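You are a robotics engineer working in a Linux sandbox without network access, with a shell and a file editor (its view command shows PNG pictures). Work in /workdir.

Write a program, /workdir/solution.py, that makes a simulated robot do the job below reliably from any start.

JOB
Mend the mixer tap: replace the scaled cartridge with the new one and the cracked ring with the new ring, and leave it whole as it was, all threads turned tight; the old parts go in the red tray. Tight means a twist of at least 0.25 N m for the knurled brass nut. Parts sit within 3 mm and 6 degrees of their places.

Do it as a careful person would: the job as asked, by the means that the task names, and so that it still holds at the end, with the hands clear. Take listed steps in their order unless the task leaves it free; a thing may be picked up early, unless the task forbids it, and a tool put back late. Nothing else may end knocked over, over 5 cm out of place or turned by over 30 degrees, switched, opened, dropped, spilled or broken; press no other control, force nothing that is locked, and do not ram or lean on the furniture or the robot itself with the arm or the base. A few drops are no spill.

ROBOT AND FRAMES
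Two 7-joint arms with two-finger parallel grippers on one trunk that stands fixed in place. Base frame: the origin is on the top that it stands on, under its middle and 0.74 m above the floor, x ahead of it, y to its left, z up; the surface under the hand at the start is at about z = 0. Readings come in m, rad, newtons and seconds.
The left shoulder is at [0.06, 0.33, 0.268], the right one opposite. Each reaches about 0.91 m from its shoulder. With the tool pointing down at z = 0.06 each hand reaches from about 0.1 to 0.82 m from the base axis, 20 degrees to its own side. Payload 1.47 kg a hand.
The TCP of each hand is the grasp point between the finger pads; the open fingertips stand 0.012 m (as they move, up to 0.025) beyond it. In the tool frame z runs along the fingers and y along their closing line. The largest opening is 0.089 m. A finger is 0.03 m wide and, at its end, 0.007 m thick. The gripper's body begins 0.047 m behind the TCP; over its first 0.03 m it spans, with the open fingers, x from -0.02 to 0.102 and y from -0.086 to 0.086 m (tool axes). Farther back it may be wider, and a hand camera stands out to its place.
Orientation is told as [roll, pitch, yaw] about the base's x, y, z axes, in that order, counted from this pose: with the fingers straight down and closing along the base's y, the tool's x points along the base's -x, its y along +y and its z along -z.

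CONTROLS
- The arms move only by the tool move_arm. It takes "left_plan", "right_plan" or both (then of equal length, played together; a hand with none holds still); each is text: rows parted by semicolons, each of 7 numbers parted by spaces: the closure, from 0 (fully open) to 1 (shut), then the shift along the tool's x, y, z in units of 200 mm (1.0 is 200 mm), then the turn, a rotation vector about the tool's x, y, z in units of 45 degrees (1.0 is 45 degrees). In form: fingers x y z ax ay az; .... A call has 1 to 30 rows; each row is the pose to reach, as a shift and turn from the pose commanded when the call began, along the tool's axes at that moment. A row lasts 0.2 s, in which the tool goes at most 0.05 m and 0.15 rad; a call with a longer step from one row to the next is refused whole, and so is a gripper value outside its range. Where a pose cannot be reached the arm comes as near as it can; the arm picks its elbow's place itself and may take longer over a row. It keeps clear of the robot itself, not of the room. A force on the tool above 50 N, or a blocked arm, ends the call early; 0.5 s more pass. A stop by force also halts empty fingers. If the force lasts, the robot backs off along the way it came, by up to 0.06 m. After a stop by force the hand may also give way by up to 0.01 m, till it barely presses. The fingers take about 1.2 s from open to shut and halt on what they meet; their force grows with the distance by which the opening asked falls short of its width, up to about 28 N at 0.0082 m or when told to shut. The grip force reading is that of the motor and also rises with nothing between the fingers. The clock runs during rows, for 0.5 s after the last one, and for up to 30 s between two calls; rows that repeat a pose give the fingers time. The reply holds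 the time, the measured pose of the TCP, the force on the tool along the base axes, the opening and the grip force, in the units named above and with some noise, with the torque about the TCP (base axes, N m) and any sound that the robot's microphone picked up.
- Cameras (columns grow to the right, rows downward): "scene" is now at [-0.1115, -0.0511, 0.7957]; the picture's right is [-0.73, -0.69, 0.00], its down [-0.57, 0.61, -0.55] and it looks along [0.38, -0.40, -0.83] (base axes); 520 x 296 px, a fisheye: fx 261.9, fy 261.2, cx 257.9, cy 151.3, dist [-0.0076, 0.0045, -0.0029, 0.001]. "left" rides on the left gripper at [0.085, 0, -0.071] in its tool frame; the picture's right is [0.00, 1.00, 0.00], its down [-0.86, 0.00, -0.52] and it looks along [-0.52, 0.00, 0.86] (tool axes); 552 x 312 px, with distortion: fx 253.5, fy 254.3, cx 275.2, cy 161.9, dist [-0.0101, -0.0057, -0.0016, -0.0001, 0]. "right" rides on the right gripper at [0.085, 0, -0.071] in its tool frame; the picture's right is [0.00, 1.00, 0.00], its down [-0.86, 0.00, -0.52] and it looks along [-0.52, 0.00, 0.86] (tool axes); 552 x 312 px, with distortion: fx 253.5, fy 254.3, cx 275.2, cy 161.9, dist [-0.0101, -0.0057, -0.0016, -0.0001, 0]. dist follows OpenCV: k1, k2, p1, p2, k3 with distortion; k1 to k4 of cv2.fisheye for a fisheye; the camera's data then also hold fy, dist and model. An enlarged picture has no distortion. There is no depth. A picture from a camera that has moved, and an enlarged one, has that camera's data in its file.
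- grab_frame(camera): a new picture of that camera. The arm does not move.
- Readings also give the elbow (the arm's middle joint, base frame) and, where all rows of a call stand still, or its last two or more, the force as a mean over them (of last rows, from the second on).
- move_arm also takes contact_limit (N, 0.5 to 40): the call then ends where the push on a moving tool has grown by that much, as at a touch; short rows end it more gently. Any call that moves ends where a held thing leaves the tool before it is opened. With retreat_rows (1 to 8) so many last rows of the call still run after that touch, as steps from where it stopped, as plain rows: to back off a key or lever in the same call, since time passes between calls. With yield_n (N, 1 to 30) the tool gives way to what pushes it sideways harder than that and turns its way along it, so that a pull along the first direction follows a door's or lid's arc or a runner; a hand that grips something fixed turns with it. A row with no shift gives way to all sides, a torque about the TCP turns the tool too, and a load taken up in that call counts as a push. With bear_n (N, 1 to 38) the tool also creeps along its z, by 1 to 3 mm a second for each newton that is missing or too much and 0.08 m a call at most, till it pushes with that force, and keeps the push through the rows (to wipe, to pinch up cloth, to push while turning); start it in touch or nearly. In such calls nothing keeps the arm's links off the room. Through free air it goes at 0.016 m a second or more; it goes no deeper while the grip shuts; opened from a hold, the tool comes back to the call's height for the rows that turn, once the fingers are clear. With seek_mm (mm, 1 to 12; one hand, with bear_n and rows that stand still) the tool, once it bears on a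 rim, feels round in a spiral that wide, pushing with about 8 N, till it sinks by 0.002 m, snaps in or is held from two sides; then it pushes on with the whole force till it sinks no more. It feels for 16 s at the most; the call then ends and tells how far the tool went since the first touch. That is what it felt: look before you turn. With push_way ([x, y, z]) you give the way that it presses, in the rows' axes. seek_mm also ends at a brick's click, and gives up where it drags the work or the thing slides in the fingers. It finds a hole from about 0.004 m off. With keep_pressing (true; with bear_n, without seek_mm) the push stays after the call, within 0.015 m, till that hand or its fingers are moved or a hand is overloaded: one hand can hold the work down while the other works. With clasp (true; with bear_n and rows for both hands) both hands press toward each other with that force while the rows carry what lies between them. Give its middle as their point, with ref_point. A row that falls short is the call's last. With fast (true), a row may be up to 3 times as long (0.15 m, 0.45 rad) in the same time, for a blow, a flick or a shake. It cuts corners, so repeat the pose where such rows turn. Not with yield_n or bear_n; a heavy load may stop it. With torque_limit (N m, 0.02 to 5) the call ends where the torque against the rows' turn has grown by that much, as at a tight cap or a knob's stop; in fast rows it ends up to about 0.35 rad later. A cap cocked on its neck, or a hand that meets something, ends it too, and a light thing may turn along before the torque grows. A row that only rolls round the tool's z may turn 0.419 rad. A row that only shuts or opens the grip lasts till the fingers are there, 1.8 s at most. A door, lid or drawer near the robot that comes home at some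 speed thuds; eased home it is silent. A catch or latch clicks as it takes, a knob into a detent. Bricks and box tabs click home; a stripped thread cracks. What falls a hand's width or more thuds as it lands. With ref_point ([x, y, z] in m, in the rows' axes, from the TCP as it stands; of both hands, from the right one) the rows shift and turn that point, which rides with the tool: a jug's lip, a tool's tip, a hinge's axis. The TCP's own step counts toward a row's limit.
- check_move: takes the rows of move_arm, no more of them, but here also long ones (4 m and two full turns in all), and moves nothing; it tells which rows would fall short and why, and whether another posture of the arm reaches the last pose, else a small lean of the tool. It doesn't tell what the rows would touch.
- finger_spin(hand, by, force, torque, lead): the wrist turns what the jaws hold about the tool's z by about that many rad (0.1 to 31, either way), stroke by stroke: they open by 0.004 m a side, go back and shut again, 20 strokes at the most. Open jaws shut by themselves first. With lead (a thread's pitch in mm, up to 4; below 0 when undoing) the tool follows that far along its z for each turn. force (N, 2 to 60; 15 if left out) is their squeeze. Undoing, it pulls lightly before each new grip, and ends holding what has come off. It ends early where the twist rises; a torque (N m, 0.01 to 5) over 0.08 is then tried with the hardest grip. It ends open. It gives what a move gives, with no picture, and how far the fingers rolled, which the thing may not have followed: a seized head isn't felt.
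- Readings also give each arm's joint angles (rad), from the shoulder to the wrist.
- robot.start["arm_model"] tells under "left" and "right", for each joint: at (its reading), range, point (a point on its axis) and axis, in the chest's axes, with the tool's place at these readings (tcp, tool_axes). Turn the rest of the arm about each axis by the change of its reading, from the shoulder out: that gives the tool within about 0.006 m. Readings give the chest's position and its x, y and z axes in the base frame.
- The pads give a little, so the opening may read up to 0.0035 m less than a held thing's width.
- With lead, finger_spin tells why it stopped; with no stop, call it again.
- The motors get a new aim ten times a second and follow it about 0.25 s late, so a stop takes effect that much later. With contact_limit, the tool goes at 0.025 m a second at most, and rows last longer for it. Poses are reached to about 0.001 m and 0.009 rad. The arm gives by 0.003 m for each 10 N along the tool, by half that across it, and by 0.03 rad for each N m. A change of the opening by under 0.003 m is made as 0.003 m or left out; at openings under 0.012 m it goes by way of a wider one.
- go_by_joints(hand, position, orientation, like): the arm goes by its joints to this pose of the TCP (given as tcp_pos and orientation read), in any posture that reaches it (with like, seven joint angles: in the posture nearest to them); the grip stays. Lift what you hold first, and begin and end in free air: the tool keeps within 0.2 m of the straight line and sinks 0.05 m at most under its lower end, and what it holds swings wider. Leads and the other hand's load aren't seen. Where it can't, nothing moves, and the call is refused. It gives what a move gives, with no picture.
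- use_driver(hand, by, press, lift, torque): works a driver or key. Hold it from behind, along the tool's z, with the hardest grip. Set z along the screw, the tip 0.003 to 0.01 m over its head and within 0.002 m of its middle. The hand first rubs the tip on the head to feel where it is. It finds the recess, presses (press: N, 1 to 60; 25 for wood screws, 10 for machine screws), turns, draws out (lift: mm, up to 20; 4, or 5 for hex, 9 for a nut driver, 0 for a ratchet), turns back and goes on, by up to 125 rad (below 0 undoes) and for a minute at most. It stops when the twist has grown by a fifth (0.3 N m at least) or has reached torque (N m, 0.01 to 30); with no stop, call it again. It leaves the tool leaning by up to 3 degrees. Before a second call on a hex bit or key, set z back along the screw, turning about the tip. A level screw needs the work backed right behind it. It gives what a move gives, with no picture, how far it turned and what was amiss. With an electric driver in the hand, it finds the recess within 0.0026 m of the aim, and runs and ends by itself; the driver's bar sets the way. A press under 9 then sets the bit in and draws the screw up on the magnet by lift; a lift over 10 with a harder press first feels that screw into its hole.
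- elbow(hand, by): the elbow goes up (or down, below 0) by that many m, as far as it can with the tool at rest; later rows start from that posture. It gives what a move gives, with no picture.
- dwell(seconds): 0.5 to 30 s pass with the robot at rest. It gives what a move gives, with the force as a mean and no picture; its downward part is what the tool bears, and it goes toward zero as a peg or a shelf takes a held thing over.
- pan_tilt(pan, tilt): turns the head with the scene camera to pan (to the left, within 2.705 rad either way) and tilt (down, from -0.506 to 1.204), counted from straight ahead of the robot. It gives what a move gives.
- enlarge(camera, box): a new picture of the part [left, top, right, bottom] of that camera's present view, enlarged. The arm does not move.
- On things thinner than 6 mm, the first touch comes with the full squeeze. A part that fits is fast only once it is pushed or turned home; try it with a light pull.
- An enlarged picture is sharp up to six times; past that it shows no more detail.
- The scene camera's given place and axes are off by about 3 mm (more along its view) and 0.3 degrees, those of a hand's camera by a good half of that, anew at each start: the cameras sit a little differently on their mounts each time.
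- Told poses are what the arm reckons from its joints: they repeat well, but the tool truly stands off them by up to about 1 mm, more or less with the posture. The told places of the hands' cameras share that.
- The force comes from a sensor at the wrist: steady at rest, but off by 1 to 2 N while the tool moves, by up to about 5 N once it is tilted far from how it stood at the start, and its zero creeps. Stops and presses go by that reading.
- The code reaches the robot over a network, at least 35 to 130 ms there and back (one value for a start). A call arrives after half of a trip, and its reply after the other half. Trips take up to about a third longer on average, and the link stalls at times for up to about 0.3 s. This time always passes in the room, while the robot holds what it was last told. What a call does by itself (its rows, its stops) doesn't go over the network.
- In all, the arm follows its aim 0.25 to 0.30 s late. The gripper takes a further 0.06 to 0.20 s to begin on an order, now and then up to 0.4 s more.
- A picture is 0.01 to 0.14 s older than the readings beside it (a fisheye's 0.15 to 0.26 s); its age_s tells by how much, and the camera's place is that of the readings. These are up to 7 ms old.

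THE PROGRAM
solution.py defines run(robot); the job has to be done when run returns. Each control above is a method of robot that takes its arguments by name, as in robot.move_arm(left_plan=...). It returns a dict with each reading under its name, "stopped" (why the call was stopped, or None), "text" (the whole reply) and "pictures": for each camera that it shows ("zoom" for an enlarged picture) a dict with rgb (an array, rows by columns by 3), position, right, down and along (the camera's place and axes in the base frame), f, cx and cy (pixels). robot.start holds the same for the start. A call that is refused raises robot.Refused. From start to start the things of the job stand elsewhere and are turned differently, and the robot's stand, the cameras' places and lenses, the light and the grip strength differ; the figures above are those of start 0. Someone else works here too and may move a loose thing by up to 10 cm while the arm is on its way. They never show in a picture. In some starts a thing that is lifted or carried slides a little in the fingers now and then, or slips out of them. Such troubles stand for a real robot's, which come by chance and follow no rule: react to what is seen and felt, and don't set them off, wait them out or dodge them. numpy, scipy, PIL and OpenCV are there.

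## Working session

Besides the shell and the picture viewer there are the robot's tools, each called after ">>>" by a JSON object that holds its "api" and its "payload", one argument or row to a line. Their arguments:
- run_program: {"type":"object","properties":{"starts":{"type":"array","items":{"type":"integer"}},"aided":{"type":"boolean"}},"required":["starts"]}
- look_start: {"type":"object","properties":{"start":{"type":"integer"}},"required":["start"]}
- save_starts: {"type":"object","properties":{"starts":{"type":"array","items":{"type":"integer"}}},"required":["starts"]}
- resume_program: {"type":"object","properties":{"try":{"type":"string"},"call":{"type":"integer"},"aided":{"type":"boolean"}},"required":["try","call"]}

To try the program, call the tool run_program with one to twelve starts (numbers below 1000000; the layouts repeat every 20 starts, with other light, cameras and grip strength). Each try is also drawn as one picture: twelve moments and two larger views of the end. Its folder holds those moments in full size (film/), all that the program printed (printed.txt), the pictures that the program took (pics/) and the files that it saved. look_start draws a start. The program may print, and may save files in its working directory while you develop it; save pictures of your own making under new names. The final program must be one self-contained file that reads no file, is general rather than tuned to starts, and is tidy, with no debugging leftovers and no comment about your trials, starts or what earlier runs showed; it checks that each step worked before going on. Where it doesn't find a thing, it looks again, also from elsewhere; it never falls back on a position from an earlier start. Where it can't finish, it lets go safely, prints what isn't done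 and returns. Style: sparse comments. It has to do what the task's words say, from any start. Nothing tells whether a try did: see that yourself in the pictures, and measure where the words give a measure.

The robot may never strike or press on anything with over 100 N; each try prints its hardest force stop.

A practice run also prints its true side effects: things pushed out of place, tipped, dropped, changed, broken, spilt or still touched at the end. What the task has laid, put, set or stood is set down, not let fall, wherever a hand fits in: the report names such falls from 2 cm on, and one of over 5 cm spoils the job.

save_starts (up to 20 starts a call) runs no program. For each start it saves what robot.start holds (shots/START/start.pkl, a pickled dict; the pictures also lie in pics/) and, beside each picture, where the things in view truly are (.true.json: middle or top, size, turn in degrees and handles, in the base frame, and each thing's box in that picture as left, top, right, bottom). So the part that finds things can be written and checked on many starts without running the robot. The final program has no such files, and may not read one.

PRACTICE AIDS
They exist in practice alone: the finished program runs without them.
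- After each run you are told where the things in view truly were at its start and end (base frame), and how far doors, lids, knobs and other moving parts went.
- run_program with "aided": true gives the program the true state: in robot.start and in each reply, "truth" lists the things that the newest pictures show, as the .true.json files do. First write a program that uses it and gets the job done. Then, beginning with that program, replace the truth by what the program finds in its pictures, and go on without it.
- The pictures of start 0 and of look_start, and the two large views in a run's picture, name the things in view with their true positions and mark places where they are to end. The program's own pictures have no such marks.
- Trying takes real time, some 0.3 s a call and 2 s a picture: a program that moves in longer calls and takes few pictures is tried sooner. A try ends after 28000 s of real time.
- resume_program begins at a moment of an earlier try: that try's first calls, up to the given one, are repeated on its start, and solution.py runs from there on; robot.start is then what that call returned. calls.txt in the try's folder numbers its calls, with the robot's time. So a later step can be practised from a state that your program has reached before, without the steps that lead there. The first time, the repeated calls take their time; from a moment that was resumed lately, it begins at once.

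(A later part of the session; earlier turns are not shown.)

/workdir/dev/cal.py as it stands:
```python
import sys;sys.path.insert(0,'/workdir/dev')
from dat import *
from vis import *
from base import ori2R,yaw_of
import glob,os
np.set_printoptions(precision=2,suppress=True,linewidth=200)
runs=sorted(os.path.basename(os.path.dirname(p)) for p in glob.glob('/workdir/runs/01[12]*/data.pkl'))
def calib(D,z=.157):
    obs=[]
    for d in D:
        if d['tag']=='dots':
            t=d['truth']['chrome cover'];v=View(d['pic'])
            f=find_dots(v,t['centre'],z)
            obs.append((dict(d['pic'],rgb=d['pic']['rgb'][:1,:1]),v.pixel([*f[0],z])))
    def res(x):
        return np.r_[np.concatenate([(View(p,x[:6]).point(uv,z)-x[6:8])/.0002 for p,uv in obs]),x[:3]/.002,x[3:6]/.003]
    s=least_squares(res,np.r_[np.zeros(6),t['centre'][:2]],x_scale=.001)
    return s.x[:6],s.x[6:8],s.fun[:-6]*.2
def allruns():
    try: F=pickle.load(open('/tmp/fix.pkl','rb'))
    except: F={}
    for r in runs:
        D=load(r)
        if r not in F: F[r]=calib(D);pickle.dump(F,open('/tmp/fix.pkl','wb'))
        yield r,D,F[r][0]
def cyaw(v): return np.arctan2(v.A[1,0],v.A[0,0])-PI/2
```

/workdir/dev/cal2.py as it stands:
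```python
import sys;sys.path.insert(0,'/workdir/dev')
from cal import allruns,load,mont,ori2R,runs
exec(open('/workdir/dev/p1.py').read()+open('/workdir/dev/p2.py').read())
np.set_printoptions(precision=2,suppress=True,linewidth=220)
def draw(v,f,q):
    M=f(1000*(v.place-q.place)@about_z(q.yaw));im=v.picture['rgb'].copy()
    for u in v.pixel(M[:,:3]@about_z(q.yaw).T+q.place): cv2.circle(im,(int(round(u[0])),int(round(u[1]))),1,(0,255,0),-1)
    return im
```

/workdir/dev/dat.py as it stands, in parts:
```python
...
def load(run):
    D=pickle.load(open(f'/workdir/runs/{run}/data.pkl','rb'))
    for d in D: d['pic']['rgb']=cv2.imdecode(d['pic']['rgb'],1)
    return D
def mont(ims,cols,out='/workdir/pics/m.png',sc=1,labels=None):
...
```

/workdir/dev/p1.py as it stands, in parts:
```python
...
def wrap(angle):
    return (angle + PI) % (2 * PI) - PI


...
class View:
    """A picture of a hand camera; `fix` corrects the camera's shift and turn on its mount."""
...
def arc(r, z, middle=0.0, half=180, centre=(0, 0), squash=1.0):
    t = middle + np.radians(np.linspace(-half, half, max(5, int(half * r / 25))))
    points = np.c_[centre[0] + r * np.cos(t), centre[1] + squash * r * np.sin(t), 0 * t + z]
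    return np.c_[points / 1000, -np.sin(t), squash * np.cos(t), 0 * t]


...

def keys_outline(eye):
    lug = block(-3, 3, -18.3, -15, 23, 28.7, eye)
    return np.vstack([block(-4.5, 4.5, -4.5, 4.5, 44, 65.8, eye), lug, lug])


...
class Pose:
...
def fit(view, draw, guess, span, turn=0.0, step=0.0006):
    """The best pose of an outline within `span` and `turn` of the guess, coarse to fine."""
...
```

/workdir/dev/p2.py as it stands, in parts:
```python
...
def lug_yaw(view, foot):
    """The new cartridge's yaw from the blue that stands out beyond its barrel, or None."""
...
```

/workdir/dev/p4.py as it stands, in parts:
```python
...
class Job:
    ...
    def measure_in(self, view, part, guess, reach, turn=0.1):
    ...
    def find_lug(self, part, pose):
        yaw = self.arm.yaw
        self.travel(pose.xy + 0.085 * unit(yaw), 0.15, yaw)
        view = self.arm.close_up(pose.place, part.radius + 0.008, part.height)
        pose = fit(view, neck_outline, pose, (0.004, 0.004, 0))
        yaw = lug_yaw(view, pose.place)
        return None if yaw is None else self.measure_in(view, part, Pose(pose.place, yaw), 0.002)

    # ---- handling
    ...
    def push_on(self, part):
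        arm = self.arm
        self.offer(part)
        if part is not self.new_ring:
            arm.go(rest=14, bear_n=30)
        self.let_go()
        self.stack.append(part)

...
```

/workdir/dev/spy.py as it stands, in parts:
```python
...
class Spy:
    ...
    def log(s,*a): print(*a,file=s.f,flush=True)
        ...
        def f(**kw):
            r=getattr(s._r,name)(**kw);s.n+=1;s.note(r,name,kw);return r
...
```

>>> {"api": "run_program", "payload": {
  "starts": [1,4,8,10,13,17],
  "aided": true
}}

```text
start 1: the program ran to its end; ended at 114 s after 91 calls; force stops 0; side effects: none; picture: runs/014_start1/film.png
truly, at the start (base frame, m): mixer tap body middle [0.219, 0.055, 0.054], turned -74.0 degrees; new cartridge middle [0.279, 0.34, 0.037], turned -82.0 degrees; new ring middle [0.291, 0.271, 0.008], turned -82.0 degrees; chrome cover middle [0.202, 0.114, 0.113], turned -74.0 degrees; chrome lever middle [0.212, 0.08, 0.147], turned -74.0 degrees; scrap tray top [0.266, -0.251, 0.004], turned -85.0 degrees; parts tray middle [0.286, 0.306, 0.006], turned -82.0 degrees; leaflet middle [0.514, 0.026, 0.133], turned -82.0 degrees; red tray middle [0.266, -0.251, 0.013], turned -85.0 degrees
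truly, at the end (base frame, m): mixer tap body middle [0.219, 0.055, 0.054], turned -74.0 degrees; new cartridge middle [0.279, 0.34, 0.037], turned -82.0 degrees; new ring middle [0.291, 0.271, 0.008], turned -82.0 degrees; chrome cover middle [0.202, 0.114, 0.113], turned -74.0 degrees; chrome lever middle [0.212, 0.08, 0.147], turned -74.0 degrees; scrap tray top [0.266, -0.251, 0.004], turned -85.0 degrees; parts tray middle [0.286, 0.306, 0.006], turned -82.0 degrees; red towel middle [0.398, 0.691, 0.023], its own corners [[0.438, 0.72, 0.006], [0.444, 0.808, 0.015], [0.411, 0.677, 0.056], [0.32, 0.573, 0.001]], 20% lying open; leaflet middle [0.514, 0.026, 0.133], turned -82.0 degrees
Traceback (most recent call last):
  File "solution.py", line 1154, in run
    try: job.work();print('finished')
         ~~~~~~~~^^
  File "solution.py", line 1056, in work
    part.pose = self.search(part, self.table.parts_tray.xy)
                ~~~~~~~~~~~^^^^^^^^^^^^^^^^^^^^^^^^^^^^^^^^
  File "solution.py", line 863, in search
    raise Trouble(f"the {part.name} is not to be found")
<run_path>.Trouble: the new cartridge is not to be found

real 126 sim 113.8 calls 91

start 4: the program ran to its end; ended at 122 s after 93 calls; force stops 0; side effects: none; picture: runs/014_start4/film.png
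truly, at the start (base frame, m): mixer tap body middle [0.23, -0.192, 0.054], turned -116.0 degrees; new cartridge middle [0.261, 0.148, 0.037], turned -86.0 degrees; new ring middle [0.268, 0.078, 0.008], turned -86.0 degrees; chrome cover middle [0.257, -0.137, 0.113], turned -116.0 degrees; chrome lever middle [0.242, -0.168, 0.147], turned -116.0 degrees; leaflet middle [0.473, -0.22, 0.133], turned -85.0 degrees; red tray middle [0.247, -0.453, 0.013], turned -101.0 degrees; parts tray middle [0.265, 0.113, 0.006], turned -86.0 degrees
truly, at the end (base frame, m): mixer tap body middle [0.23, -0.192, 0.054], turned -116.0 degrees; new cartridge middle [0.261, 0.148, 0.037], turned -86.0 degrees; new ring middle [0.268, 0.078, 0.008], turned -86.0 degrees; chrome cover middle [0.257, -0.137, 0.113], turned -116.0 degrees; chrome lever middle [0.242, -0.168, 0.147], turned -116.0 degrees; scrap tray top [0.247, -0.453, 0.004], turned -101.0 degrees; parts tray middle [0.265, 0.113, 0.006], turned -86.0 degrees; red towel middle [0.349, 0.49, 0.023], its own corners [[0.388, 0.52, 0.006], [0.394, 0.607, 0.015], [0.361, 0.477, 0.056], [0.271, 0.373, 0.001]], 20% lying open
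Traceback (most recent call last):
  File "solution.py", line 1154, in run
    try: job.work();print('finished')
         ~~~~~~~~^^
  File "solution.py", line 1056, in work
    part.pose = self.search(part, self.table.parts_tray.xy)
                ~~~~~~~~~~~^^^^^^^^^^^^^^^^^^^^^^^^^^^^^^^^
  File "solution.py", line 863, in search
    raise Trouble(f"the {part.name} is not to be found")
<run_path>.Trouble: the new cartridge is not to be found

real 129 sim 121.4 calls 93

start 8: the program ran to its end; ended at 112 s after 84 calls; force stops 0; side effects: none; picture: runs/014_start8/film.png
truly, at the start (base frame, m): mixer tap body middle [0.386, 0.046, 0.054], turned -56.0 degrees; new cartridge middle [0.424, 0.314, 0.037], turned -72.0 degrees; new ring middle [0.447, 0.248, 0.008], turned -72.0 degrees; chrome cover middle [0.351, 0.097, 0.113], turned -56.0 degrees; chrome lever middle [0.371, 0.068, 0.147], turned -56.0 degrees; scrap tray top [0.445, -0.238, 0.004], turned -97.0 degrees; leaflet middle [0.641, -0.03, 0.133], turned -92.0 degrees; red tray middle [0.445, -0.238, 0.013], turned -97.0 degrees; parts tray middle [0.436, 0.281, 0.006], turned -72.0 degrees
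truly, at the end (base frame, m): mixer tap body middle [0.386, 0.046, 0.054], turned -56.0 degrees; new cartridge middle [0.424, 0.314, 0.037], turned -72.0 degrees; new ring middle [0.447, 0.248, 0.008], turned -72.0 degrees; chrome cover middle [0.351, 0.097, 0.113], turned -56.0 degrees; chrome lever middle [0.371, 0.068, 0.147], turned -56.0 degrees; scrap tray top [0.445, -0.238, 0.004], turned -97.0 degrees; parts tray middle [0.436, 0.281, 0.006], turned -72.0 degrees; red towel middle [0.499, 0.69, 0.023], its own corners [[0.538, 0.72, 0.006], [0.544, 0.807, 0.015], [0.511, 0.677, 0.056], [0.421, 0.573, 0.001]], 20% lying open; leaflet middle [0.641, -0.03, 0.133], turned -92.0 degrees
Traceback (most recent call last):
  File "solution.py", line 1154, in run
    try: job.work();print('finished')
         ~~~~~~~~^^
  File "solution.py", line 1056, in work
    part.pose = self.search(part, self.table.parts_tray.xy)
                ~~~~~~~~~~~^^^^^^^^^^^^^^^^^^^^^^^^^^^^^^^^
  File "solution.py", line 863, in search
    raise Trouble(f"the {part.name} is not to be found")
<run_path>.Trouble: the new cartridge is not to be found

real 118 sim 111.9 calls 84

start 10: the program ran to its end; ended at 119 s after 87 calls; force stops 0; side effects: none; picture: runs/014_start10/film.png
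truly, at the start (base frame, m): mixer tap body middle [0.32, -0.323, 0.054], turned -138.0 degrees; new cartridge middle [0.371, -0.01, 0.037], turned -100.0 degrees; new ring middle [0.361, -0.079, 0.008], turned -100.0 degrees; chrome cover middle [0.366, -0.281, 0.113], turned -138.0 degrees; chrome lever middle [0.34, -0.305, 0.147], turned -138.0 degrees; scrap tray top [0.336, -0.563, 0.004], turned -120.0 degrees; red tray middle [0.336, -0.563, 0.013], turned -120.0 degrees; parts tray middle [0.367, -0.044, 0.006], turned -100.0 degrees; leaflet middle [0.565, -0.298, 0.133], turned -87.0 degrees
truly, at the end (base frame, m): mixer tap body middle [0.32, -0.323, 0.054], turned -138.0 degrees; new cartridge middle [0.371, -0.01, 0.037], turned -100.0 degrees; new ring middle [0.361, -0.079, 0.008], turned -100.0 degrees; chrome cover middle [0.366, -0.281, 0.113], turned -138.0 degrees; chrome lever middle [0.34, -0.305, 0.147], turned -138.0 degrees; scrap tray top [0.336, -0.563, 0.004], turned -120.0 degrees; parts tray middle [0.367, -0.044, 0.006], turned -100.0 degrees; red towel middle [0.448, 0.341, 0.023], its own corners [[0.488, 0.37, 0.006], [0.494, 0.458, 0.015], [0.461, 0.327, 0.056], [0.371, 0.223, 0.001]], 20% lying open; leaflet middle [0.565, -0.298, 0.133], turned -87.0 degrees
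Traceback (most recent call last):
  File "solution.py", line 1154, in run
    try: job.work();print('finished')
         ~~~~~~~~^^
  File "solution.py", line 1056, in work
    part.pose = self.search(part, self.table.parts_tray.xy)
                ~~~~~~~~~~~^^^^^^^^^^^^^^^^^^^^^^^^^^^^^^^^
  File "solution.py", line 863, in search
    raise Trouble(f"the {part.name} is not to be found")
<run_path>.Trouble: the new cartridge is not to be found

real 125 sim 118.9 calls 87

start 13: the program ran to its end; ended at 113 s after 88 calls; force stops 0; side effects: none; picture: runs/014_start13/film.png
truly, at the start (base frame, m): mixer tap body middle [0.339, 0.012, 0.054], turned -140.0 degrees; new cartridge middle [0.385, 0.347, 0.037], turned -79.0 degrees; new ring middle [0.399, 0.279, 0.008], turned -79.0 degrees; chrome cover middle [0.386, 0.051, 0.113], turned -140.0 degrees; chrome lever middle [0.359, 0.029, 0.147], turned -140.0 degrees; scrap tray top [0.396, -0.224, 0.004], turned -90.0 degrees; red tray middle [0.396, -0.224, 0.013], turned -90.0 degrees; leaflet middle [0.588, 0.079, 0.133], turned -87.0 degrees; parts tray middle [0.393, 0.313, 0.006], turned -79.0 degrees
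truly, at the end (base frame, m): mixer tap body middle [0.339, 0.012, 0.054], turned -140.0 degrees; new cartridge middle [0.385, 0.347, 0.037], turned -79.0 degrees; new ring middle [0.399, 0.279, 0.008], turned -79.0 degrees; chrome cover middle [0.386, 0.051, 0.113], turned -140.0 degrees; chrome lever middle [0.359, 0.029, 0.147], turned -140.0 degrees; scrap tray top [0.396, -0.224, 0.004], turned -90.0 degrees; parts tray middle [0.393, 0.313, 0.006], turned -79.0 degrees; red towel middle [0.499, 0.69, 0.023], its own corners [[0.538, 0.72, 0.006], [0.544, 0.807, 0.015], [0.511, 0.677, 0.056], [0.421, 0.573, 0.001]], 20% lying open; leaflet middle [0.588, 0.079, 0.133], turned -87.0 degrees
Traceback (most recent call last):
  File "solution.py", line 1154, in run
    try: job.work();print('finished')
         ~~~~~~~~^^
  File "solution.py", line 1056, in work
    part.pose = self.search(part, self.table.parts_tray.xy)
                ~~~~~~~~~~~^^^^^^^^^^^^^^^^^^^^^^^^^^^^^^^^
  File "solution.py", line 863, in search
    raise Trouble(f"the {part.name} is not to be found")
<run_path>.Trouble: the new cartridge is not to be found

real 121 sim 112.9 calls 88

start 17: the program ran to its end; ended at 118 s after 88 calls; force stops 0; side effects: none; picture: runs/014_start17/film.png
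truly, at the start (base frame, m): mixer tap body middle [0.309, 0.107, 0.054], turned -48.0 degrees; new cartridge middle [0.361, 0.367, 0.037], turned -95.0 degrees; new ring middle [0.356, 0.298, 0.008], turned -95.0 degrees; chrome cover middle [0.267, 0.153, 0.113], turned -48.0 degrees; chrome lever middle [0.291, 0.127, 0.147], turned -48.0 degrees; scrap tray top [0.306, -0.246, 0.004], turned -103.0 degrees; parts tray middle [0.359, 0.332, 0.006], turned -95.0 degrees; leaflet middle [0.568, 0.084, 0.133], turned -97.0 degrees; red tray middle [0.306, -0.246, 0.013], turned -103.0 degrees
truly, at the end (base frame, m): mixer tap body middle [0.309, 0.107, 0.054], turned -48.0 degrees; new cartridge middle [0.361, 0.367, 0.037], turned -95.0 degrees; new ring middle [0.356, 0.298, 0.008], turned -95.0 degrees; chrome cover middle [0.267, 0.153, 0.113], turned -48.0 degrees; chrome lever middle [0.291, 0.127, 0.147], turned -48.0 degrees; scrap tray top [0.306, -0.246, 0.004], turned -103.0 degrees; parts tray middle [0.359, 0.332, 0.006], turned -95.0 degrees; red towel middle [0.448, 0.741, 0.023], its own corners [[0.488, 0.77, 0.006], [0.494, 0.858, 0.015], [0.461, 0.727, 0.056], [0.37, 0.623, 0.001]], 20% lying open; leaflet middle [0.568, 0.084, 0.133], turned -97.0 degrees
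Traceback (most recent call last):
  File "solution.py", line 1154, in run
    try: job.work();print('finished')
         ~~~~~~~~^^
  File "solution.py", line 1056, in work
    part.pose = self.search(part, self.table.parts_tray.xy)
                ~~~~~~~~~~~^^^^^^^^^^^^^^^^^^^^^^^^^^^^^^^^
  File "solution.py", line 863, in search
    raise Trouble(f"the {part.name} is not to be found")
<run_path>.Trouble: the new cartridge is not to be found

real 125 sim 117.7 calls 88
```

```bash
cd /workdir && grep -A3 "find_lug" runs/014_start4/log.txt | cut -c1-200 | head -12; cat > /tmp/b.py <<'E'
import sys;sys.path.insert(0,'/workdir/dev')
from cal2 import *
ims=[]
for r in ['014_start1','014_start4','014_start8','014_start10','014_start13','014_start17']:
    D=load(r)
    for i,d in enumerate(D):
        if 'find_lug' in d['tag']:
            v=View(d['pic'],d['fix']);t=d['truth']['new cartridge'];f=d['fits'][0];p=f[1]
            y=lug_yaw(v,p);e=v.place-p
            print(r,i,[round(f[3],2) for f in d['fits']],(p[:2]-t['centre'][:2])*1e3,'tilt %.0f err %s'%(np.degrees(np.arctan2(np.hypot(*e[:2]),e[2])),None if y is None else round(np.degrees(wrap(y-np.radians(t['yaw']))))))
            ims.append(cv2.resize(draw(v,neck_outline,Pose(p)),(400,300),interpolation=cv2.INTER_AREA));break
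mont(ims,3)
E
python3 /tmp/b.py
```

```text
40 64.5 search/find_lug:new_cartridge/travel r   [0.2266, 0.0703, 0.2344] [0.0, 0.004, -2.007] F [-0.5, 0.0, -0.2] M [0.0, -0.07, 0.0] g 0.0887 0
41 65.9 search/find_lug:new_cartridge/travel r   [0.2266, 0.0699, 0.1495] [0.0, -0.003, -2.006] F [-0.1, 0.1, 0.0] M [-0.02, -0.03, 0.0] g 0.0887 0
42 pic 17 search/find_lug:new_cartridge zoom
       fit neck_outline (262.2 147.4 4.0 y0.0 s0.43) -> (262.2 147.1 4.0 y0.0 s0.17)
       fit cartridge_outline (262.2 147.1 4.0 y-87.0 s0.00) -> (262.7 147.2 4.0 y-86.5 s0.10)
43 pic 18 search/measure:new_cartridge zoom
--
44 67.7 search/find_lug:new_cartridge/travel r   [0.2271, 0.07, 0.2352] [0.002, 0.0, -2.005] F [0.0, 0.2, 0.1] M [-0.02, 0.0, 0.0] g 0.0887 0
45 68.8 search/find_lug:new_cartridge/travel r   [0.2312, 0.0086, 0.2352] [0.0, 0.0, -2.005] F [-0.1, 0.3, -0.1] M [-0.04, -0.02, -0.01] g 0.0887 0
46 70.3 search/find_lug:new_cartridge/travel r   [0.2304, 0.0088, 0.15] [0.0, -0.003, -2.005] F [-0.1, 0.2, 0.1] M [-0.02, -0.02, 0.0] g 0.0887 0
47 pic 19 search/find_lug:new_cartridge zoom
       fit neck_outline (266.7 85.9 4.0 y0.0 s0.23) -> (262.2 81.7 4.0 y0.0 s0.14)
014_start1 20 [np.float64(0.15)] [-4.55  3.01] tilt 2 err None
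014_start4 17 [np.float64(0.17), np.float64(0.1)] [ 1.2  -0.87] tilt 1 err -1
014_start8 17 [np.float64(0.29), np.float64(0.14)] [1.39 0.35] tilt 0 err -1
014_start10 18 [np.float64(0.27), np.float64(0.12)] [-0.3  -0.83] tilt 1 err -1
014_start13 20 [np.float64(0.25), np.float64(0.11)] [0.51 0.34] tilt 0 err 0
014_start17 17 [np.float64(0.15), np.float64(0.13)] [ 0.04 -0.43] tilt 0 err -1
```

```bash
cd /workdir && python3 - <<'E'
s=open('/workdir/dev/p1.py').read()
s=s.replace('''def keys_outline''','''def shoulder_outline(eye):
    return np.vstack([arc(15, 33), arc(10, 43)])


def keys_outline''')
open('/workdir/dev/p1.py','w').write(s)
s=open('/workdir/dev/p4.py').read()
s=s.replace('''        pose = fit(view, neck_outline, pose, (0.004, 0.004, 0))
        yaw = lug_yaw(view, pose.place)
        return None if yaw is None else self.measure_in(view, part, Pose(pose.place, yaw), 0.002)
''','''        pose = fit(view, shoulder_outline, pose, (0.004, 0.004, 0))
        pose.yaw = lug_yaw(view, pose.place)
        return None if pose.yaw is None else pose
''')
open('/workdir/dev/p4.py','w').write(s)
E
cat > /tmp/b.py <<'E'
import sys;sys.path.insert(0,'/workdir/dev')
from cal2 import *
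for r in ['014_start1','014_start4','014_start8','014_start10','014_start13','014_start17']:
    D=load(r);o=[]
    for i,d in enumerate(D):
        if 'find_lug' in d['tag']:
            v=View(d['pic'],d['fix']);t=d['truth']['new cartridge'];f=d['fits'][0];q=fit(v,shoulder_outline,Pose(f[1]),(.004,.004,0));p=q.place
            y=lug_yaw(v,p)
            o.append('%.2f %s %s'%(q.score,np.round((p[:2]-t['centre'][:2])*1e3),None if y is None else round(np.degrees(wrap(y-np.radians(t['yaw']))))))
    print(r,o[:6])
E
python3 /tmp/b.py; grep "fit barrel" runs/014_start1/log.txt | head -5;  cat dev/p1.py dev/p2.py dev/p3.py dev/p4.py dev/t1.py dev/spy.py > solution.py
```

```text
014_start1 ['0.32 [1. 2.] 1', '0.25 [ 12. -69.] None', '0.53 [2. 2.] 1', '0.36 [2. 2.] -1', '0.34 [1. 0.] 1', '0.27 [ 11. -68.] None']
014_start4 ['0.32 [ 2. -1.] 0', '0.25 [  6. -69.] None', '0.25 [  7. -69.] None', '0.34 [1. 0.] 0', '0.34 [ 2. -0.] None', '0.22 [  7. -69.] None']
014_start8 ['0.32 [1. 0.] -1', '0.26 [ 23. -67.] None', '0.17 [-2. -1.] None', '0.33 [2. 1.] None', '0.31 [2. 0.] -1', '0.26 [ 24. -69.] None']
014_start10 ['0.31 [-0. -0.] 0', '0.23 [-12. -69.] None', '0.32 [ 1. -0.] 0', '0.31 [ 0. -1.] None', '0.25 [-12. -69.] None', '0.16 [-10. -77.] None']
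014_start13 ['0.32 [1. 0.] 0', '0.30 [ 14. -70.] None', '0.17 [ 2. -5.] None', '0.36 [ 1. -0.] -2', '0.33 [1. 0.] 0', '0.31 [ 14. -68.] None']
014_start17 ['0.29 [ 0. -0.] 0', '0.22 [ -5. -70.] None', '0.45 [1. 1.] -1', '0.35 [1. 1.] -1', '0.30 [ 2. -1.] 0', '0.23 [ -5. -70.] None']
       fit barrel_outline (281.0 341.5 4.0 y0.0 s0.00) -> (279.8 340.8 4.0 y0.0 s0.42)
       fit barrel_outline (296.0 274.0 4.0 y0.0 s0.00) -> (289.0 276.9 4.0 y0.0 s0.09)
       fit barrel_outline (290.0 268.0 4.0 y0.0 s0.00) -> (291.4 264.3 4.0 y0.0 s0.32)
       fit barrel_outline (281.0 326.5 4.0 y0.0 s0.00) -> (283.5 331.1 4.0 y0.0 s0.27)
       fit barrel_outline (281.0 347.5 4.0 y0.0 s0.00) -> (281.2 341.1 4.0 y0.0 s0.21)
```

>>> {"api": "run_program", "payload": {
  "starts": [1,4,8,13],
  "aided": true
}}

```text
start 1: the program ran to its end; ended at 410 s after 234 calls; force stops 0; side effects: none; picture: runs/015_start1/film.png
truly, at the start (base frame, m): mixer tap body middle [0.219, 0.055, 0.054], turned -74.0 degrees; new cartridge middle [0.279, 0.34, 0.037], turned -82.0 degrees; new ring middle [0.291, 0.271, 0.008], turned -82.0 degrees; chrome cover middle [0.202, 0.114, 0.113], turned -74.0 degrees; chrome lever middle [0.212, 0.08, 0.147], turned -74.0 degrees; scrap tray top [0.266, -0.251, 0.004], turned -85.0 degrees; parts tray middle [0.286, 0.306, 0.006], turned -82.0 degrees; leaflet middle [0.514, 0.026, 0.133], turned -82.0 degrees; red tray middle [0.266, -0.251, 0.013], turned -85.0 degrees
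truly, at the end (base frame, m): mixer tap body middle [0.218, 0.056, 0.054], turned -74.0 degrees; new cartridge middle [0.2, 0.115, 0.111], turned -74.0 degrees; new ring middle [0.202, 0.116, 0.116], turned -126.0 degrees; knurled brass nut middle [0.237, 0.445, 0.013], turned -34.0 degrees; chrome cover middle [0.249, 0.707, 0.018], turned -89.0 degrees; chrome lever middle [0.193, 0.617, 0.014], turned -61.0 degrees; scaled cartridge middle [0.262, -0.211, 0.037], turned -91.0 degrees; cracked ring middle [0.267, -0.258, 0.008], turned -90.0 degrees; scrap tray top [0.266, -0.251, 0.004], turned -85.0 degrees; parts tray middle [0.286, 0.306, 0.006], turned -82.0 degrees; leaflet middle [0.514, 0.026, 0.133], turned -82.0 degrees; red tray middle [0.266, -0.251, 0.013], turned -85.0 degrees

    self.screw_on()
    ~~~~~~~~~~~~~^^
  File "solution.py", line 1081, in screw_on
    arm=job.arm;job.offer(job.nut)
                ~~~~~~~~~^^^^^^^^^
  File "solution.py", line 1031, in offer
    self.bring(part)
    ~~~~~~~~~~^^^^^^
  File "solution.py", line 1025, in bring
    self.check_grip()
    ~~~~~~~~~~~~~~~^^
  File "solution.py", line 915, in check_grip
    raise Trouble(f"the {part.name} has slipped out of the fingers")
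<run_path>.Trouble: the nut has slipped out of the fingers

real 490 sim 410.1 calls 234

start 4: the program ran to its end; ended at 250 s after 107 calls; force stops 0; side effects: none; picture: runs/015_start4/film.png
truly, at the start (base frame, m): mixer tap body middle [0.23, -0.192, 0.054], turned -116.0 degrees; new cartridge middle [0.261, 0.148, 0.037], turned -86.0 degrees; new ring middle [0.268, 0.078, 0.008], turned -86.0 degrees; chrome cover middle [0.257, -0.137, 0.113], turned -116.0 degrees; chrome lever middle [0.242, -0.168, 0.147], turned -116.0 degrees; leaflet middle [0.473, -0.22, 0.133], turned -85.0 degrees; red tray middle [0.247, -0.453, 0.013], turned -101.0 degrees; parts tray middle [0.265, 0.113, 0.006], turned -86.0 degrees
truly, at the end (base frame, m): mixer tap body middle [0.229, -0.194, 0.054], turned -116.0 degrees; new cartridge middle [0.261, 0.148, 0.037], turned -86.0 degrees; new ring middle [0.268, 0.078, 0.008], turned -86.0 degrees; knurled brass nut middle [0.154, -0.74, 0.013], turned 165.0 degrees; chrome cover middle [0.26, -0.683, 0.018], turned -86.0 degrees; chrome lever middle [0.375, -0.654, 0.014], turned -119.0 degrees; scaled cartridge middle [0.254, -0.137, 0.111], turned -116.0 degrees; cracked ring middle [0.256, -0.138, 0.116], turned -116.0 degrees; scrap tray top [0.247, -0.453, 0.004], turned -101.0 degrees; red tray middle [0.247, -0.453, 0.013], turned -101.0 degrees; red towel middle [0.349, 0.49, 0.023], its own corners [[0.388, 0.52, 0.006], [0.394, 0.607, 0.015], [0.361, 0.477, 0.056], [0.271, 0.373, 0.001]], 20% lying open
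job.work();print('finished')
         ~~~~~~~~^^
  File "solution.py", line 1065, in work
    self.park()
    ~~~~~~~~~^^
  File "solution.py", line 996, in park
    self.set_down(places[j], yaws[i])
    ~~~~~~~~~~~~~^^^^^^^^^^^^^^^^^^^^
  File "solution.py", line 971, in set_down
    self.check_grip()
    ~~~~~~~~~~~~~~~^^
  File "solution.py", line 915, in check_grip
    raise Trouble(f"the {part.name} has slipped out of the fingers")
<run_path>.Trouble: the nut has slipped out of the fingers

real 322 sim 250.0 calls 107

start 8: the program ran to its end; ended at 568 s after 294 calls; force stops 0; side effects: mixer lever is still touched; picture: runs/015_start8/film.png
truly, at the start (base frame, m): mixer tap body middle [0.386, 0.046, 0.054], turned -56.0 degrees; new cartridge middle [0.424, 0.314, 0.037], turned -72.0 degrees; new ring middle [0.447, 0.248, 0.008], turned -72.0 degrees; chrome cover middle [0.351, 0.097, 0.113], turned -56.0 degrees; chrome lever middle [0.371, 0.068, 0.147], turned -56.0 degrees; scrap tray top [0.445, -0.238, 0.004], turned -97.0 degrees; leaflet middle [0.641, -0.03, 0.133], turned -92.0 degrees; red tray middle [0.445, -0.238, 0.013], turned -97.0 degrees; parts tray middle [0.436, 0.281, 0.006], turned -72.0 degrees
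truly, at the end (base frame, m): mixer tap body middle [0.383, 0.048, 0.054], turned -56.0 degrees; new cartridge middle [0.348, 0.098, 0.111], turned -57.0 degrees; new ring middle [0.349, 0.099, 0.116], turned -100.0 degrees; knurled brass nut middle [0.349, 0.099, 0.111], turned -18.0 degrees; chrome cover middle [0.349, 0.099, 0.114], turned -41.0 degrees; chrome lever middle [0.354, 0.1, 0.183], turned 16.0 degrees; scaled cartridge middle [0.45, -0.195, 0.037], turned -60.0 degrees; cracked ring middle [0.447, -0.241, 0.008], turned 78.0 degrees; scrap tray top [0.445, -0.238, 0.004], turned -97.0 degrees; parts tray middle [0.436, 0.281, 0.006], turned -72.0 degrees; leaflet middle [0.641, -0.03, 0.133], turned -92.0 degrees; red tray middle [0.445, -0.238, 0.013], turned -97.0 degrees
"solution.py", line 1074, in work
    self.push_on(self.lever)
    ~~~~~~~~~~~~^^^^^^^^^^^^
  File "solution.py", line 1040, in push_on
    self.offer(part)
    ~~~~~~~~~~^^^^^^
  File "solution.py", line 1031, in offer
    self.bring(part)
    ~~~~~~~~~~^^^^^^
  File "solution.py", line 1023, in bring
    self.sight_tap(yaw)
    ~~~~~~~~~~~~~~^^^^^
  File "solution.py", line 806, in sight_tap
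    raise Trouble("the tap is not as it should be")
<run_path>.Trouble: the tap is not as it should be

real 693 sim 568.2 calls 294

start 13: the program ran to its end; ended at 88 s after 63 calls; force stops 0; side effects: none; picture: runs/015_start13/film.png
truly, at the start (base frame, m): mixer tap body middle [0.339, 0.012, 0.054], turned -140.0 degrees; new cartridge middle [0.385, 0.347, 0.037], turned -79.0 degrees; new ring middle [0.399, 0.279, 0.008], turned -79.0 degrees; chrome cover middle [0.386, 0.051, 0.113], turned -140.0 degrees; chrome lever middle [0.359, 0.029, 0.147], turned -140.0 degrees; scrap tray top [0.396, -0.224, 0.004], turned -90.0 degrees; red tray middle [0.396, -0.224, 0.013], turned -90.0 degrees; leaflet middle [0.588, 0.079, 0.133], turned -87.0 degrees; parts tray middle [0.393, 0.313, 0.006], turned -79.0 degrees
truly, at the end (base frame, m): mixer tap body middle [0.339, 0.012, 0.054], turned -140.0 degrees; new cartridge middle [0.385, 0.347, 0.037], turned -79.0 degrees; new ring middle [0.399, 0.279, 0.008], turned -79.0 degrees; chrome cover middle [0.386, 0.052, 0.113], turned -140.0 degrees; chrome lever middle [0.349, -0.028, 0.03], turned 45.0 degrees; scrap tray top [0.396, -0.224, 0.004], turned -90.0 degrees; red tray middle [0.396, -0.224, 0.013], turned -90.0 degrees
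b.work();print('finished')
         ~~~~~~~~^^
  File "solution.py", line 1063, in work
    self.park()
    ~~~~~~~~~^^
  File "solution.py", line 996, in park
    self.set_down(places[j], yaws[i])
    ~~~~~~~~~~~~~^^^^^^^^^^^^^^^^^^^^
  File "solution.py", line 971, in set_down
    self.check_grip()
    ~~~~~~~~~~~~~~~^^
  File "solution.py", line 915, in check_grip
    raise Trouble(f"the {part.name} has slipped out of the fingers")
<run_path>.Trouble: the lever has slipped out of the fingers

real 96 sim 87.7 calls 63
```

```bash
cd /workdir && cat > dev/lg <<'E'
#!/bin/bash
# lg run from to
awk -v a=$2 -v b=$3 '/^[0-9]/{n=$1} n>=a && n<=b' /workdir/runs/$1/log.txt | sed 's/push_on[:\/]//; s/offer\///; s/bring\///; s/, /,/g; s/knurled brass //; s/chrome //; s/stopped in row \([0-9]*\) ([a-z]* hand): the force on the tool changed.*/CONTACT\1/; s/0\.\([0-9]\)/.\1/g; s/   */ /g; s/_outline//; s/contact_limit/cl/' | grep -v "^[0-9]* pic" | cut -c1-${4:-190}
E
chmod +x dev/lg; dev/lg 015_start13 54 63 | head -24; echo; dev/lg 015_start4 101 107 | head -20; echo; dev/lg 015_start1 226 234 | head -24
```

```text
54 77.2 take_off/take:lever l {'cl': 6} [.386,.0518,.1612] [-.002,.0,-2.451] F [.0,.0,-.1] M [-.01,.0,.0] g .06 0
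 find_dots (386.2 51.4 133.0 y-14.1 s.00) -> (385.8 51.3 133.0 y-14.1 s1.00)
56 78.9 take_off/take:lever l [.3864,.0513,.1614] [-.002,.0,-2.452] F [1.6,-1.8,.4] M [-.01,-.02,.0] g .0381 28
57 79.8 take_off:lever l [.3864,.0513,.1614] [-.002,.0,-2.452] F [1.1,-1.1,-2.2] M [-.02,-.06,-.01] g .0381 29
58 8.6 take_off:lever l [.3864,.0513,.1614] [-.002,.0,-2.452] F [2.3,-1.1,-7.3] M [-.06,-.08,-.01] g .0381 27
59 81.4 take_off:lever l [.3863,.0514,.1614] [-.002,.0,-2.451] F [4.1,-1.9,-11.4] M [-.07,-.11,-.01] g .0381 28
60 82.2 take_off:lever l [.3857,.0521,.1685] [-.003,.0,-2.451] F [.1,.0,-.7] M [.01,.0,-.01] g .0381 28 heard: pop
 TRUTH lever [.359,.03,.154] -14.0 0 [.14,.168]
61 83.6 park/set_down:lever/travel l [.3857,.0514,.2351] [-.002,.0,-2.452] F [-.1,-.1,-.1] M [.02,-.02,-.01] g .0051 1 stopped in row 2 (left hand): the held thing left the tool; the command
 TRUTH lever [.351,-.026,.026] 45.0 15 [-.002,.053]
62 85.6 park/set_down:lever/travel l [.1995,-.1808,.2345] [.0,.002,-2.611] F [.1,.2,-.1] M [-.03,.0,.0] g .0 23
 TRUTH lever [.349,-.028,.03] 45.0 0 [.016,.044]
63 87.7 park/set_down:lever/travel l [.2006,-.1795,.0501] [.0,.002,-2.616] F [-.1,-.1,.1] M [.02,-.01,.0] g .0 23
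Traceback (most recent call last):
 File "solution.py",line 1158,in run
 try: job.work();print('finished')
 ~~~~~~~~^^
 File "solution.py",line 1063,in work
 self.park()
 ~~~~~~~~~^^
 File "solution.py",line 996,in park
 self.set_down(places[j],yaws[i])
 ~~~~~~~~~~~~~^^^^^^^^^^^^^^^^^^^^
 File "solution.py",line 971,in set_down

101 148.8 unscrew r {'cl': 6} [.2556,-.1378,.1262] [-.003,-.005,1.373] F [-.3,.1,.1] M [-.01,-.06,.0] g .0684 0
102 219.5 unscrew r finger_spin {'by': -30,'lead': -2,'force': 25} [.2559,-.1377,.1326] [.005,.009,.516] F [-.2,.3,.2] M [-.03,-.05,.0] g .0676 0 fingers rolled: -17.977 strokes: 6
 TRUTH nut [.256,-.138,.116] -163.0 0 [.103,.129]
103 238.2 unscrew r finger_spin {'by': -30,'lead': -2,'force': 25} [.2554,-.1372,.1386] [.004,.009,1.217] F [-.2,.2,-.8] M [-.01,-.05,-.01] g .0452 28 fingers rolled: -3.84 strokes: 2 stoppe
 TRUTH nut [.255,-.138,.123] 58.0 1 [.109,.136]
104 239.6 park/set_down:nut/travel r [.2556,-.1374,.2351] [.004,.009,1.217] F [-.2,.3,-.7] M [-.04,-.03,.0] g .0452 27
 TRUTH nut [.256,-.138,.219] 58.0 1 [.206,.233]
105 244.3 park/set_down:nut/travel r [.2489,-.4223,.2347] [.005,.005,-1.426] F [-.2,.4,-.8] M [-.06,-.04,.01] g .0452 28
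 TRUTH nut [.249,-.422,.219] -94.0 1 [.205,.232]
106 247.9 park/set_down:nut/travel r [.1746,-.6627,.2357] [.004,-.005,2.85] F [.0,.2,.6] M [-.04,-.02,.0] g .0212 2 heard: thud stopped in row 16 (right hand): the held thing left the tool; 
 TRUTH nut [.154,-.74,.013] 165.0 0 [.0,.026]
107 25.0 park/set_down:nut/travel r [.1636,-.6957,.0502] [.003,-.002,2.618] F [-.2,.3,.1] M [-.03,-.04,.0] g .0 20
Traceback (most recent call last):
 File "solution.py",line 1158,in run
 try: job.work();print('finished')
 ~~~~~~~~^^
 File "solution.py",line 1065,in work
 self.park()
 ~~~~~~~~~^^
 File "solution.py",line 996,in park

226 394.7 fetch/take:nut l [.1279,.7075,.06] [.0,.0,-.265] F [-.1,-.6,.0] M [.09,.0,.01] g .0677 0
227 396.9 fetch/take:nut l {'cl': 6} [.1277,.7078,.0277] [.002,.0,-.265] F [.1,-.6,.3] M [.08,.02,-.01] g .0677 0
 fit nut (127.0 708.0 .0 y-3.0 s.53) -> (127.3 707.9 .0 y-3.0 s.50)
229 399.0 fetch/take:nut l [.1276,.7077,.0277] [.0,.0,-.265] F [.2,-.6,.6] M [.09,.03,-.01] g .0461 28
230 40.6 bring:nut/sight_tap/travel l [.1277,.7068,.2342] [-.001,.0,-.265] F [.1,-1.1,-.5] M [.16,.01,-.01] g .0461 28
 TRUTH nut [.127,.707,.219] 95.0 0 [.206,.232]
231 404.2 bring:nut/sight_tap/travel l [.2458,.4155,.2354] [-.007,.002,-2.355] F [.0,-.8,.7] M [.11,.0,-.01] g .0272 1 heard: thud stopped in row 16 (left hand): the held thing left the tool
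 TRUTH nut [.237,.445,.013] -34.0 0 [.0,.026]
232 408.8 bring:nut/sight_tap/travel l [.2018,.1453,.1956] [-.003,.0,1.571] F [.0,-1.1,.3] M [.17,.01,.0] g .0 22
 fit ring (201.6 115.4 112.0 y-73.2 s.00) -> (202.3 116.6 112.0 y-73.2 s.45)
234 41.1 bring:nut/travel l [.2022,.1168,.196] [-.003,.0,1.573] F [.0,-.7,.4] M [.11,.01,.01] g .0 23
Traceback (most recent call last):
 File "solution.py",line 1158,in run
 try: job.work();print('finished')
 ~~~~~~~~^^
 File "solution.py",line 1072,in work
 self.screw_on()
 ~~~~~~~~~~~~~^^
 File "solution.py",line 1081,in screw_on
 arm=job.arm;job.offer(job.nut)
 ~~~~~~~~~^^^^^^^^^
 File "solution.py",line 1031,in offer
 self.bring(part)
 ~~~~~~~~~~^^^^^^
```

```bash
cd /workdir && n=$(grep -n "" runs/015_start8/log.txt | grep -m1 "offer:new_cartridge" | cut -d: -f2 | cut -d' ' -f1); dev/lg 015_start8 $((n-4)) 300 200 | grep -v "travel\|fetch\|^ File\|^ ~\|^ self" | sed 's/ l \[/ [/' | head -125
```

```text
 TRUTH new cartridge [.324,.081,.165] -57.0 0 [.131,.198]
 fit collar (35.7 98.5 107.0 y-56.1 s.00) -> (348.5 98.6 107.0 y-56.7 s.51)
 TRUTH new cartridge [.347,.098,.164] -57.0 0 [.131,.197]
 fit cartridge (347.8 98.5 131.3 y-56.1 s.00) -> (347.9 98.9 131.3 y-56.1 s.28)
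 fit cartridge (347.8 98.5 127.3 y-56.1 s.00) -> (347.3 98.5 13.3 y-56.1 s.29)
181 324.9 offer:new_cartridge [.3483,.0988,.2021] [-.002,-.002,-2.559] F [-.2,.1,-.6] M [-.02,-.03,-.02] g .0092 28
182 325.9 offer:new_cartridge [.3485,.0985,.1814] [-.002,-.002,-2.559] F [-.3,.3,-.3] M [-.06,-.05,-.01] g .0092 28
 TRUTH new cartridge [.347,.098,.144] -57.0 0 [.111,.177]
183 326.9 offer:new_cartridge [.3495,.0985,.1823] [.003,.007,-2.568] F [-.3,.2,-.4] M [-.04,-.05,-.01] g .0092 28
184 327.9 offer:new_cartridge [.3485,.0988,.1823] [-.002,-.002,-2.559] F [-.1,.2,-.5] M [-.03,-.02,-.01] g .0092 28
185 33.0 offer:new_cartridge l {'cl': 4} [.349,.0986,.1665] [.0,.0,-2.559] F [.6,-.3,-1.5] M [-.03,-.1,-.02] g .0092 28 CONTACT8
 TRUTH new cartridge [.348,.098,.129] -57.0 0 [.096,.162]
186 333.6 new_cartridge l {'bear_n': 30} [.3493,.0982,.149] [-.004,.002,-2.559] F [-1.6,8.8,28.2] M [.16,.21,-.03] g .0092 28
 TRUTH new cartridge [.348,.098,.111] -57.0 0 [.078,.144]
187 335.6 new_cartridge/let_go [.3491,.0983,.1489] [-.004,.004,-2.559] F [-.4,.0,.3] M [-.01,-.07,-.01] g .0308 0
 fit ring (446.7 247.9 4.0 y.0 s.44) -> (447.1 247.5 4.0 y.0 s.44)
 TRUTH new ring [.424,.299,.008] -75.0 0 [.004,.012]
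 fit ring (447.1 247.5 4.0 y.0 s.44) -> (447.6 251.8 4.0 y.0 s.03)
 fit ring (447.1 247.5 4.0 y.0 s.44) -> (447.7 247.4 4.0 y.0 s.01)
 fit ring (424.6 30.0 4.0 y.0 s.00) -> (424.5 299.0 4.0 y.0 s.46)
 fit ring (424.5 299.0 4.0 y.0 s.46) -> (424.2 299.1 4.0 y.0 s.46)
 fit ring (424.2 299.1 4.0 y.0 s.46) -> (424.2 298.8 4.0 y.0 s.28)
 TRUTH new ring [.423,.299,.213] -75.0 0 [.209,.217]
 TRUTH new ring [.321,.107,.212] -104.0 1 [.208,.216]
 TRUTH new ring [.32,.106,.171] -105.0 0 [.167,.175]
 fit stem (348.5 98.6 78.0 y-56.7 s.00) -> (348.8 98.6 78.0 y-53.2 s.28)
 TRUTH new ring [.349,.099,.172] -105.0 0 [.168,.176]
 fit ring (348.5 98.3 167.9 y-3.2 s.00) -> (348.5 98.4 167.9 y-3.2 s.24)
 fit ring (348.5 98.3 163.9 y-3.2 s.00) -> (346.9 98.9 166.1 y-3.2 s.31)
217 373.2 offer:new_ring [.3497,.0972,.1936] [.0,.002,2.883] F [-.5,.2,.0] M [-.03,-.09,-.01] g .034 27
 TRUTH new ring [.35,.097,.172] -104.0 0 [.167,.176]
218 374.2 offer:new_ring [.3502,.0982,.1757] [.0,.002,2.883] F [-.1,.3,-.3] M [-.03,-.02,-.02] g .034 28
 TRUTH new ring [.35,.098,.154] -104.0 0 [.15,.158]
219 377.2 offer:new_ring l {'cl': 4} [.3499,.0981,.1469] [.0,.002,2.883] F [-.7,.7,.2] M [-.07,-.04,-.01] g .034 29 CONTACT12
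 TRUTH new ring [.35,.098,.125] -104.0 0 [.121,.129]
220 378.4 new_ring/let_go [.3499,.0981,.1468] [.0,.002,2.883] F [-.3,.3,.1] M [-.05,-.04,-.01] g .05 0
 TRUTH new ring [.349,.098,.116] -98.0 0 [.112,.12]
 fit nut (344.5 407.2 .0 y-6.0 s.49) -> (344.2 407.4 .0 y-6.0 s.52)
 fit nut (344.2 407.4 .0 y-6.0 s.52) -> (344.0 407.4 .0 y-6.0 s.49)
 TRUTH nut [.344,.408,.221] 66.0 0 [.208,.234]
 TRUTH nut [.319,.1,.22] -9.0 1 [.207,.233]
 TRUTH nut [.319,.098,.182] -9.0 0 [.169,.195]
 fit ring (348.8 98.6 112.0 y-53.2 s.00) -> (348.6 98.4 112.0 y-53.2 s.42)
 TRUTH nut [.35,.098,.182] -9.0 0 [.169,.195]
 fit nut (349.5 98.5 169.1 y-135.1 s.00) -> (349.5 98.1 169.1 y-135.1 s.50)
 fit nut (349.5 98.5 165.1 y-135.1 s.00) -> (349.3 98.1 168.9 y-135.1 s.51)
238 402.8 offer:nut [.3477,.0985,.1958] [-.002,-.002,3.14] F [-.2,.1,-.8] M [-.02,-.03,-.01] g .0451 28
 TRUTH nut [.348,.099,.182] -9.0 0 [.168,.195]
239 403.8 offer:nut [.3473,.0985,.1746] [.0,.0,3.14] F [-.3,.2,-.9] M [-.03,-.05,-.01] g .0451 27
 TRUTH nut [.348,.099,.161] -9.0 0 [.147,.174]
240 404.8 offer:nut [.3483,.0989,.1754] [.0,.0,3.14] F [-.5,.0,-1.0] M [-.01,-.07,-.01] g .0451 27
241 405.9 offer:nut [.3482,.0989,.175] [.0,.0,3.14] F [-.3,.1,-.8] M [-.02,-.05,-.01] g .0451 27
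242 409.9 offer:nut l {'cl': 4} [.3482,.0987,.1307] [.0,.0,-3.135] F [-.2,.3,.3] M [-.03,.0,-.01] g .0451 27 CONTACT17
 TRUTH nut [.349,.099,.117] -9.0 0 [.104,.13]
243 494.7 l finger_spin {'by': 30,'lead': 2,'force': 25} [.3489,.0983,.1242] [.0,.002,1.808] F [-.3,.2,-.1] M [-.04,-.03,-.01] g .068 0 fingers rolled: 19.111 strokes: 9 stopped: it turns too hard,or 
 TRUTH new ring [.348,.099,.116] -10.0 0 [.112,.12]
 TRUTH nut [.349,.099,.111] -18.0 0 [.098,.124]
245 499.4 [.3486,.0986,.1241] [.003,.0,-1.883] F [-.1,.4,-.3] M [-.06,-.02,-.01] g .068 0
246 50.4 [.3488,.0986,.1241] [-.005,-.003,-1.763] F [-.4,.1,-.2] M [-.03,-.05,-.01] g .068 0
247 502.2 [.3486,.0986,.1241] [-.003,-.003,-1.763] F [-.8,.4,1.3] M [.11,.24,.0] g .0456 28
248 503.2 [.3484,.0983,.1241] [-.002,-.003,-1.792] F [-.8,-1.6,.0] M [-.04,-.06,.56] g .0456 28
249 504.4 [.3484,.0982,.1241] [-.002,-.003,-1.81] F [-.1,.3,-.2] M [-.04,-.02,-.02] g .068 0
 fit cover (283.9 -143.9 .0 y-56.1 s.33) -> (282.6 -144.9 .0 y-56.1 s.33)
 fit cover (282.6 -144.9 .0 y-56.1 s.33) -> (282.6 -145.1 .0 y-56.1 s.29)
 TRUTH cover [.284,-.144,.215] -56.0 1 [.196,.234]
 TRUTH cover [.334,.074,.215] -41.0 1 [.196,.233]
 TRUTH cover [.334,.074,.18] -41.0 1 [.161,.199]
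 fit nut (348.6 98.4 98.0 y-53.2 s.00) -> (348.7 98.6 98.0 y-53.2 s.47)
 TRUTH cover [.35,.1,.18] -41.0 1 [.161,.199]
 fit cover (349.6 99.1 168.4 y-41.2 s.00) -> (348.7 97.6 168.4 y-41.2 s.10)
 fit cover (349.6 99.1 164.4 y-41.2 s.00) -> (349.3 98.6 16.9 y-41.2 s.33)
267 525.3 offer:cover [.3495,.0987,.2001] [.0,.0,-2.096] F [-.1,.2,-.2] M [-.05,-.02,-.02] g .0524 27
268 526.3 offer:cover [.3487,.0987,.1867] [-.002,.0,-2.096] F [-.3,.2,-.5] M [-.05,-.04,-.01] g .0524 27
 TRUTH cover [.349,.1,.167] -41.0 1 [.148,.185]
269 527.3 offer:cover [.3487,.099,.1879] [.0,.0,-2.095] F [-.2,.1,-.4] M [-.03,-.04,-.01] g .0524 27
270 53.1 offer:cover l {'cl': 4} [.3495,.0989,.162] [-.002,.0,-2.096] F [-.1,.7,.7] M [-.04,-.02,-.02] g .0524 27 CONTACT11
 TRUTH cover [.35,.1,.142] -41.0 1 [.123,.16]
271 533.7 cover l {'bear_n': 30} [.3489,.0984,.1163] [-.005,.003,-2.096] F [-1.5,7.9,26.1] M [.16,.27,-.04] g .0524 28 heard: snap
 TRUTH cover [.349,.099,.113] -41.0 0 [.095,.131]
272 536.5 cover/let_go [.3489,.0978,.1174] [-.003,.003,-2.096] F [-.2,.5,.2] M [-.08,-.02,.0] g .0756 0 heard: pop
 find_dots (212.5 96.1 .0 y179.9 s1.00) -> (212.3 96.1 .0 y179.8 s1.00)
 find_dots (212.3 96.1 .0 y179.8 s1.00) -> (211.7 95.7 .0 y179.8 s1.00)
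 TRUTH lever [.176,.097,.22] 18.0 0 [.206,.234]
 TRUTH lever [.352,.094,.22] -53.0 0 [.206,.235]
 TRUTH lever [.352,.094,.182] -53.0 0 [.168,.197]
 fit cover (348.7 98.6 95.0 y-53.2 s.00) -> (343.2 101.9 95.0 y-53.2 s.16)
 fit cover (348.7 98.6 95.0 y-53.2 s.00) -> (341.9 106.8 95.0 y-53.2 s.16)
 TRUTH lever [.352,.094,.22] -53.0 0 [.206,.235]
 TRUTH lever [.354,.1,.221] 16.0 0 [.207,.235]
 TRUTH lever [.354,.1,.183] 16.0 0 [.168,.197]
 fit cover (348.7 98.6 95.0 y-53.2 s.00) -> (342.2 94.5 95.0 y-53.2 s.17)
Traceback (most recent call last):
<run_path>.Trouble: the tap is not as it should be

fix left [ .9 1.7 1.2 -1.3 .3 0. ]
fix right [0. 0. 0. 0. 0. 0.]
misfit [-.04 -0. -.07 .07 .05 -.08 -.05 -.03 .12 .04]
```

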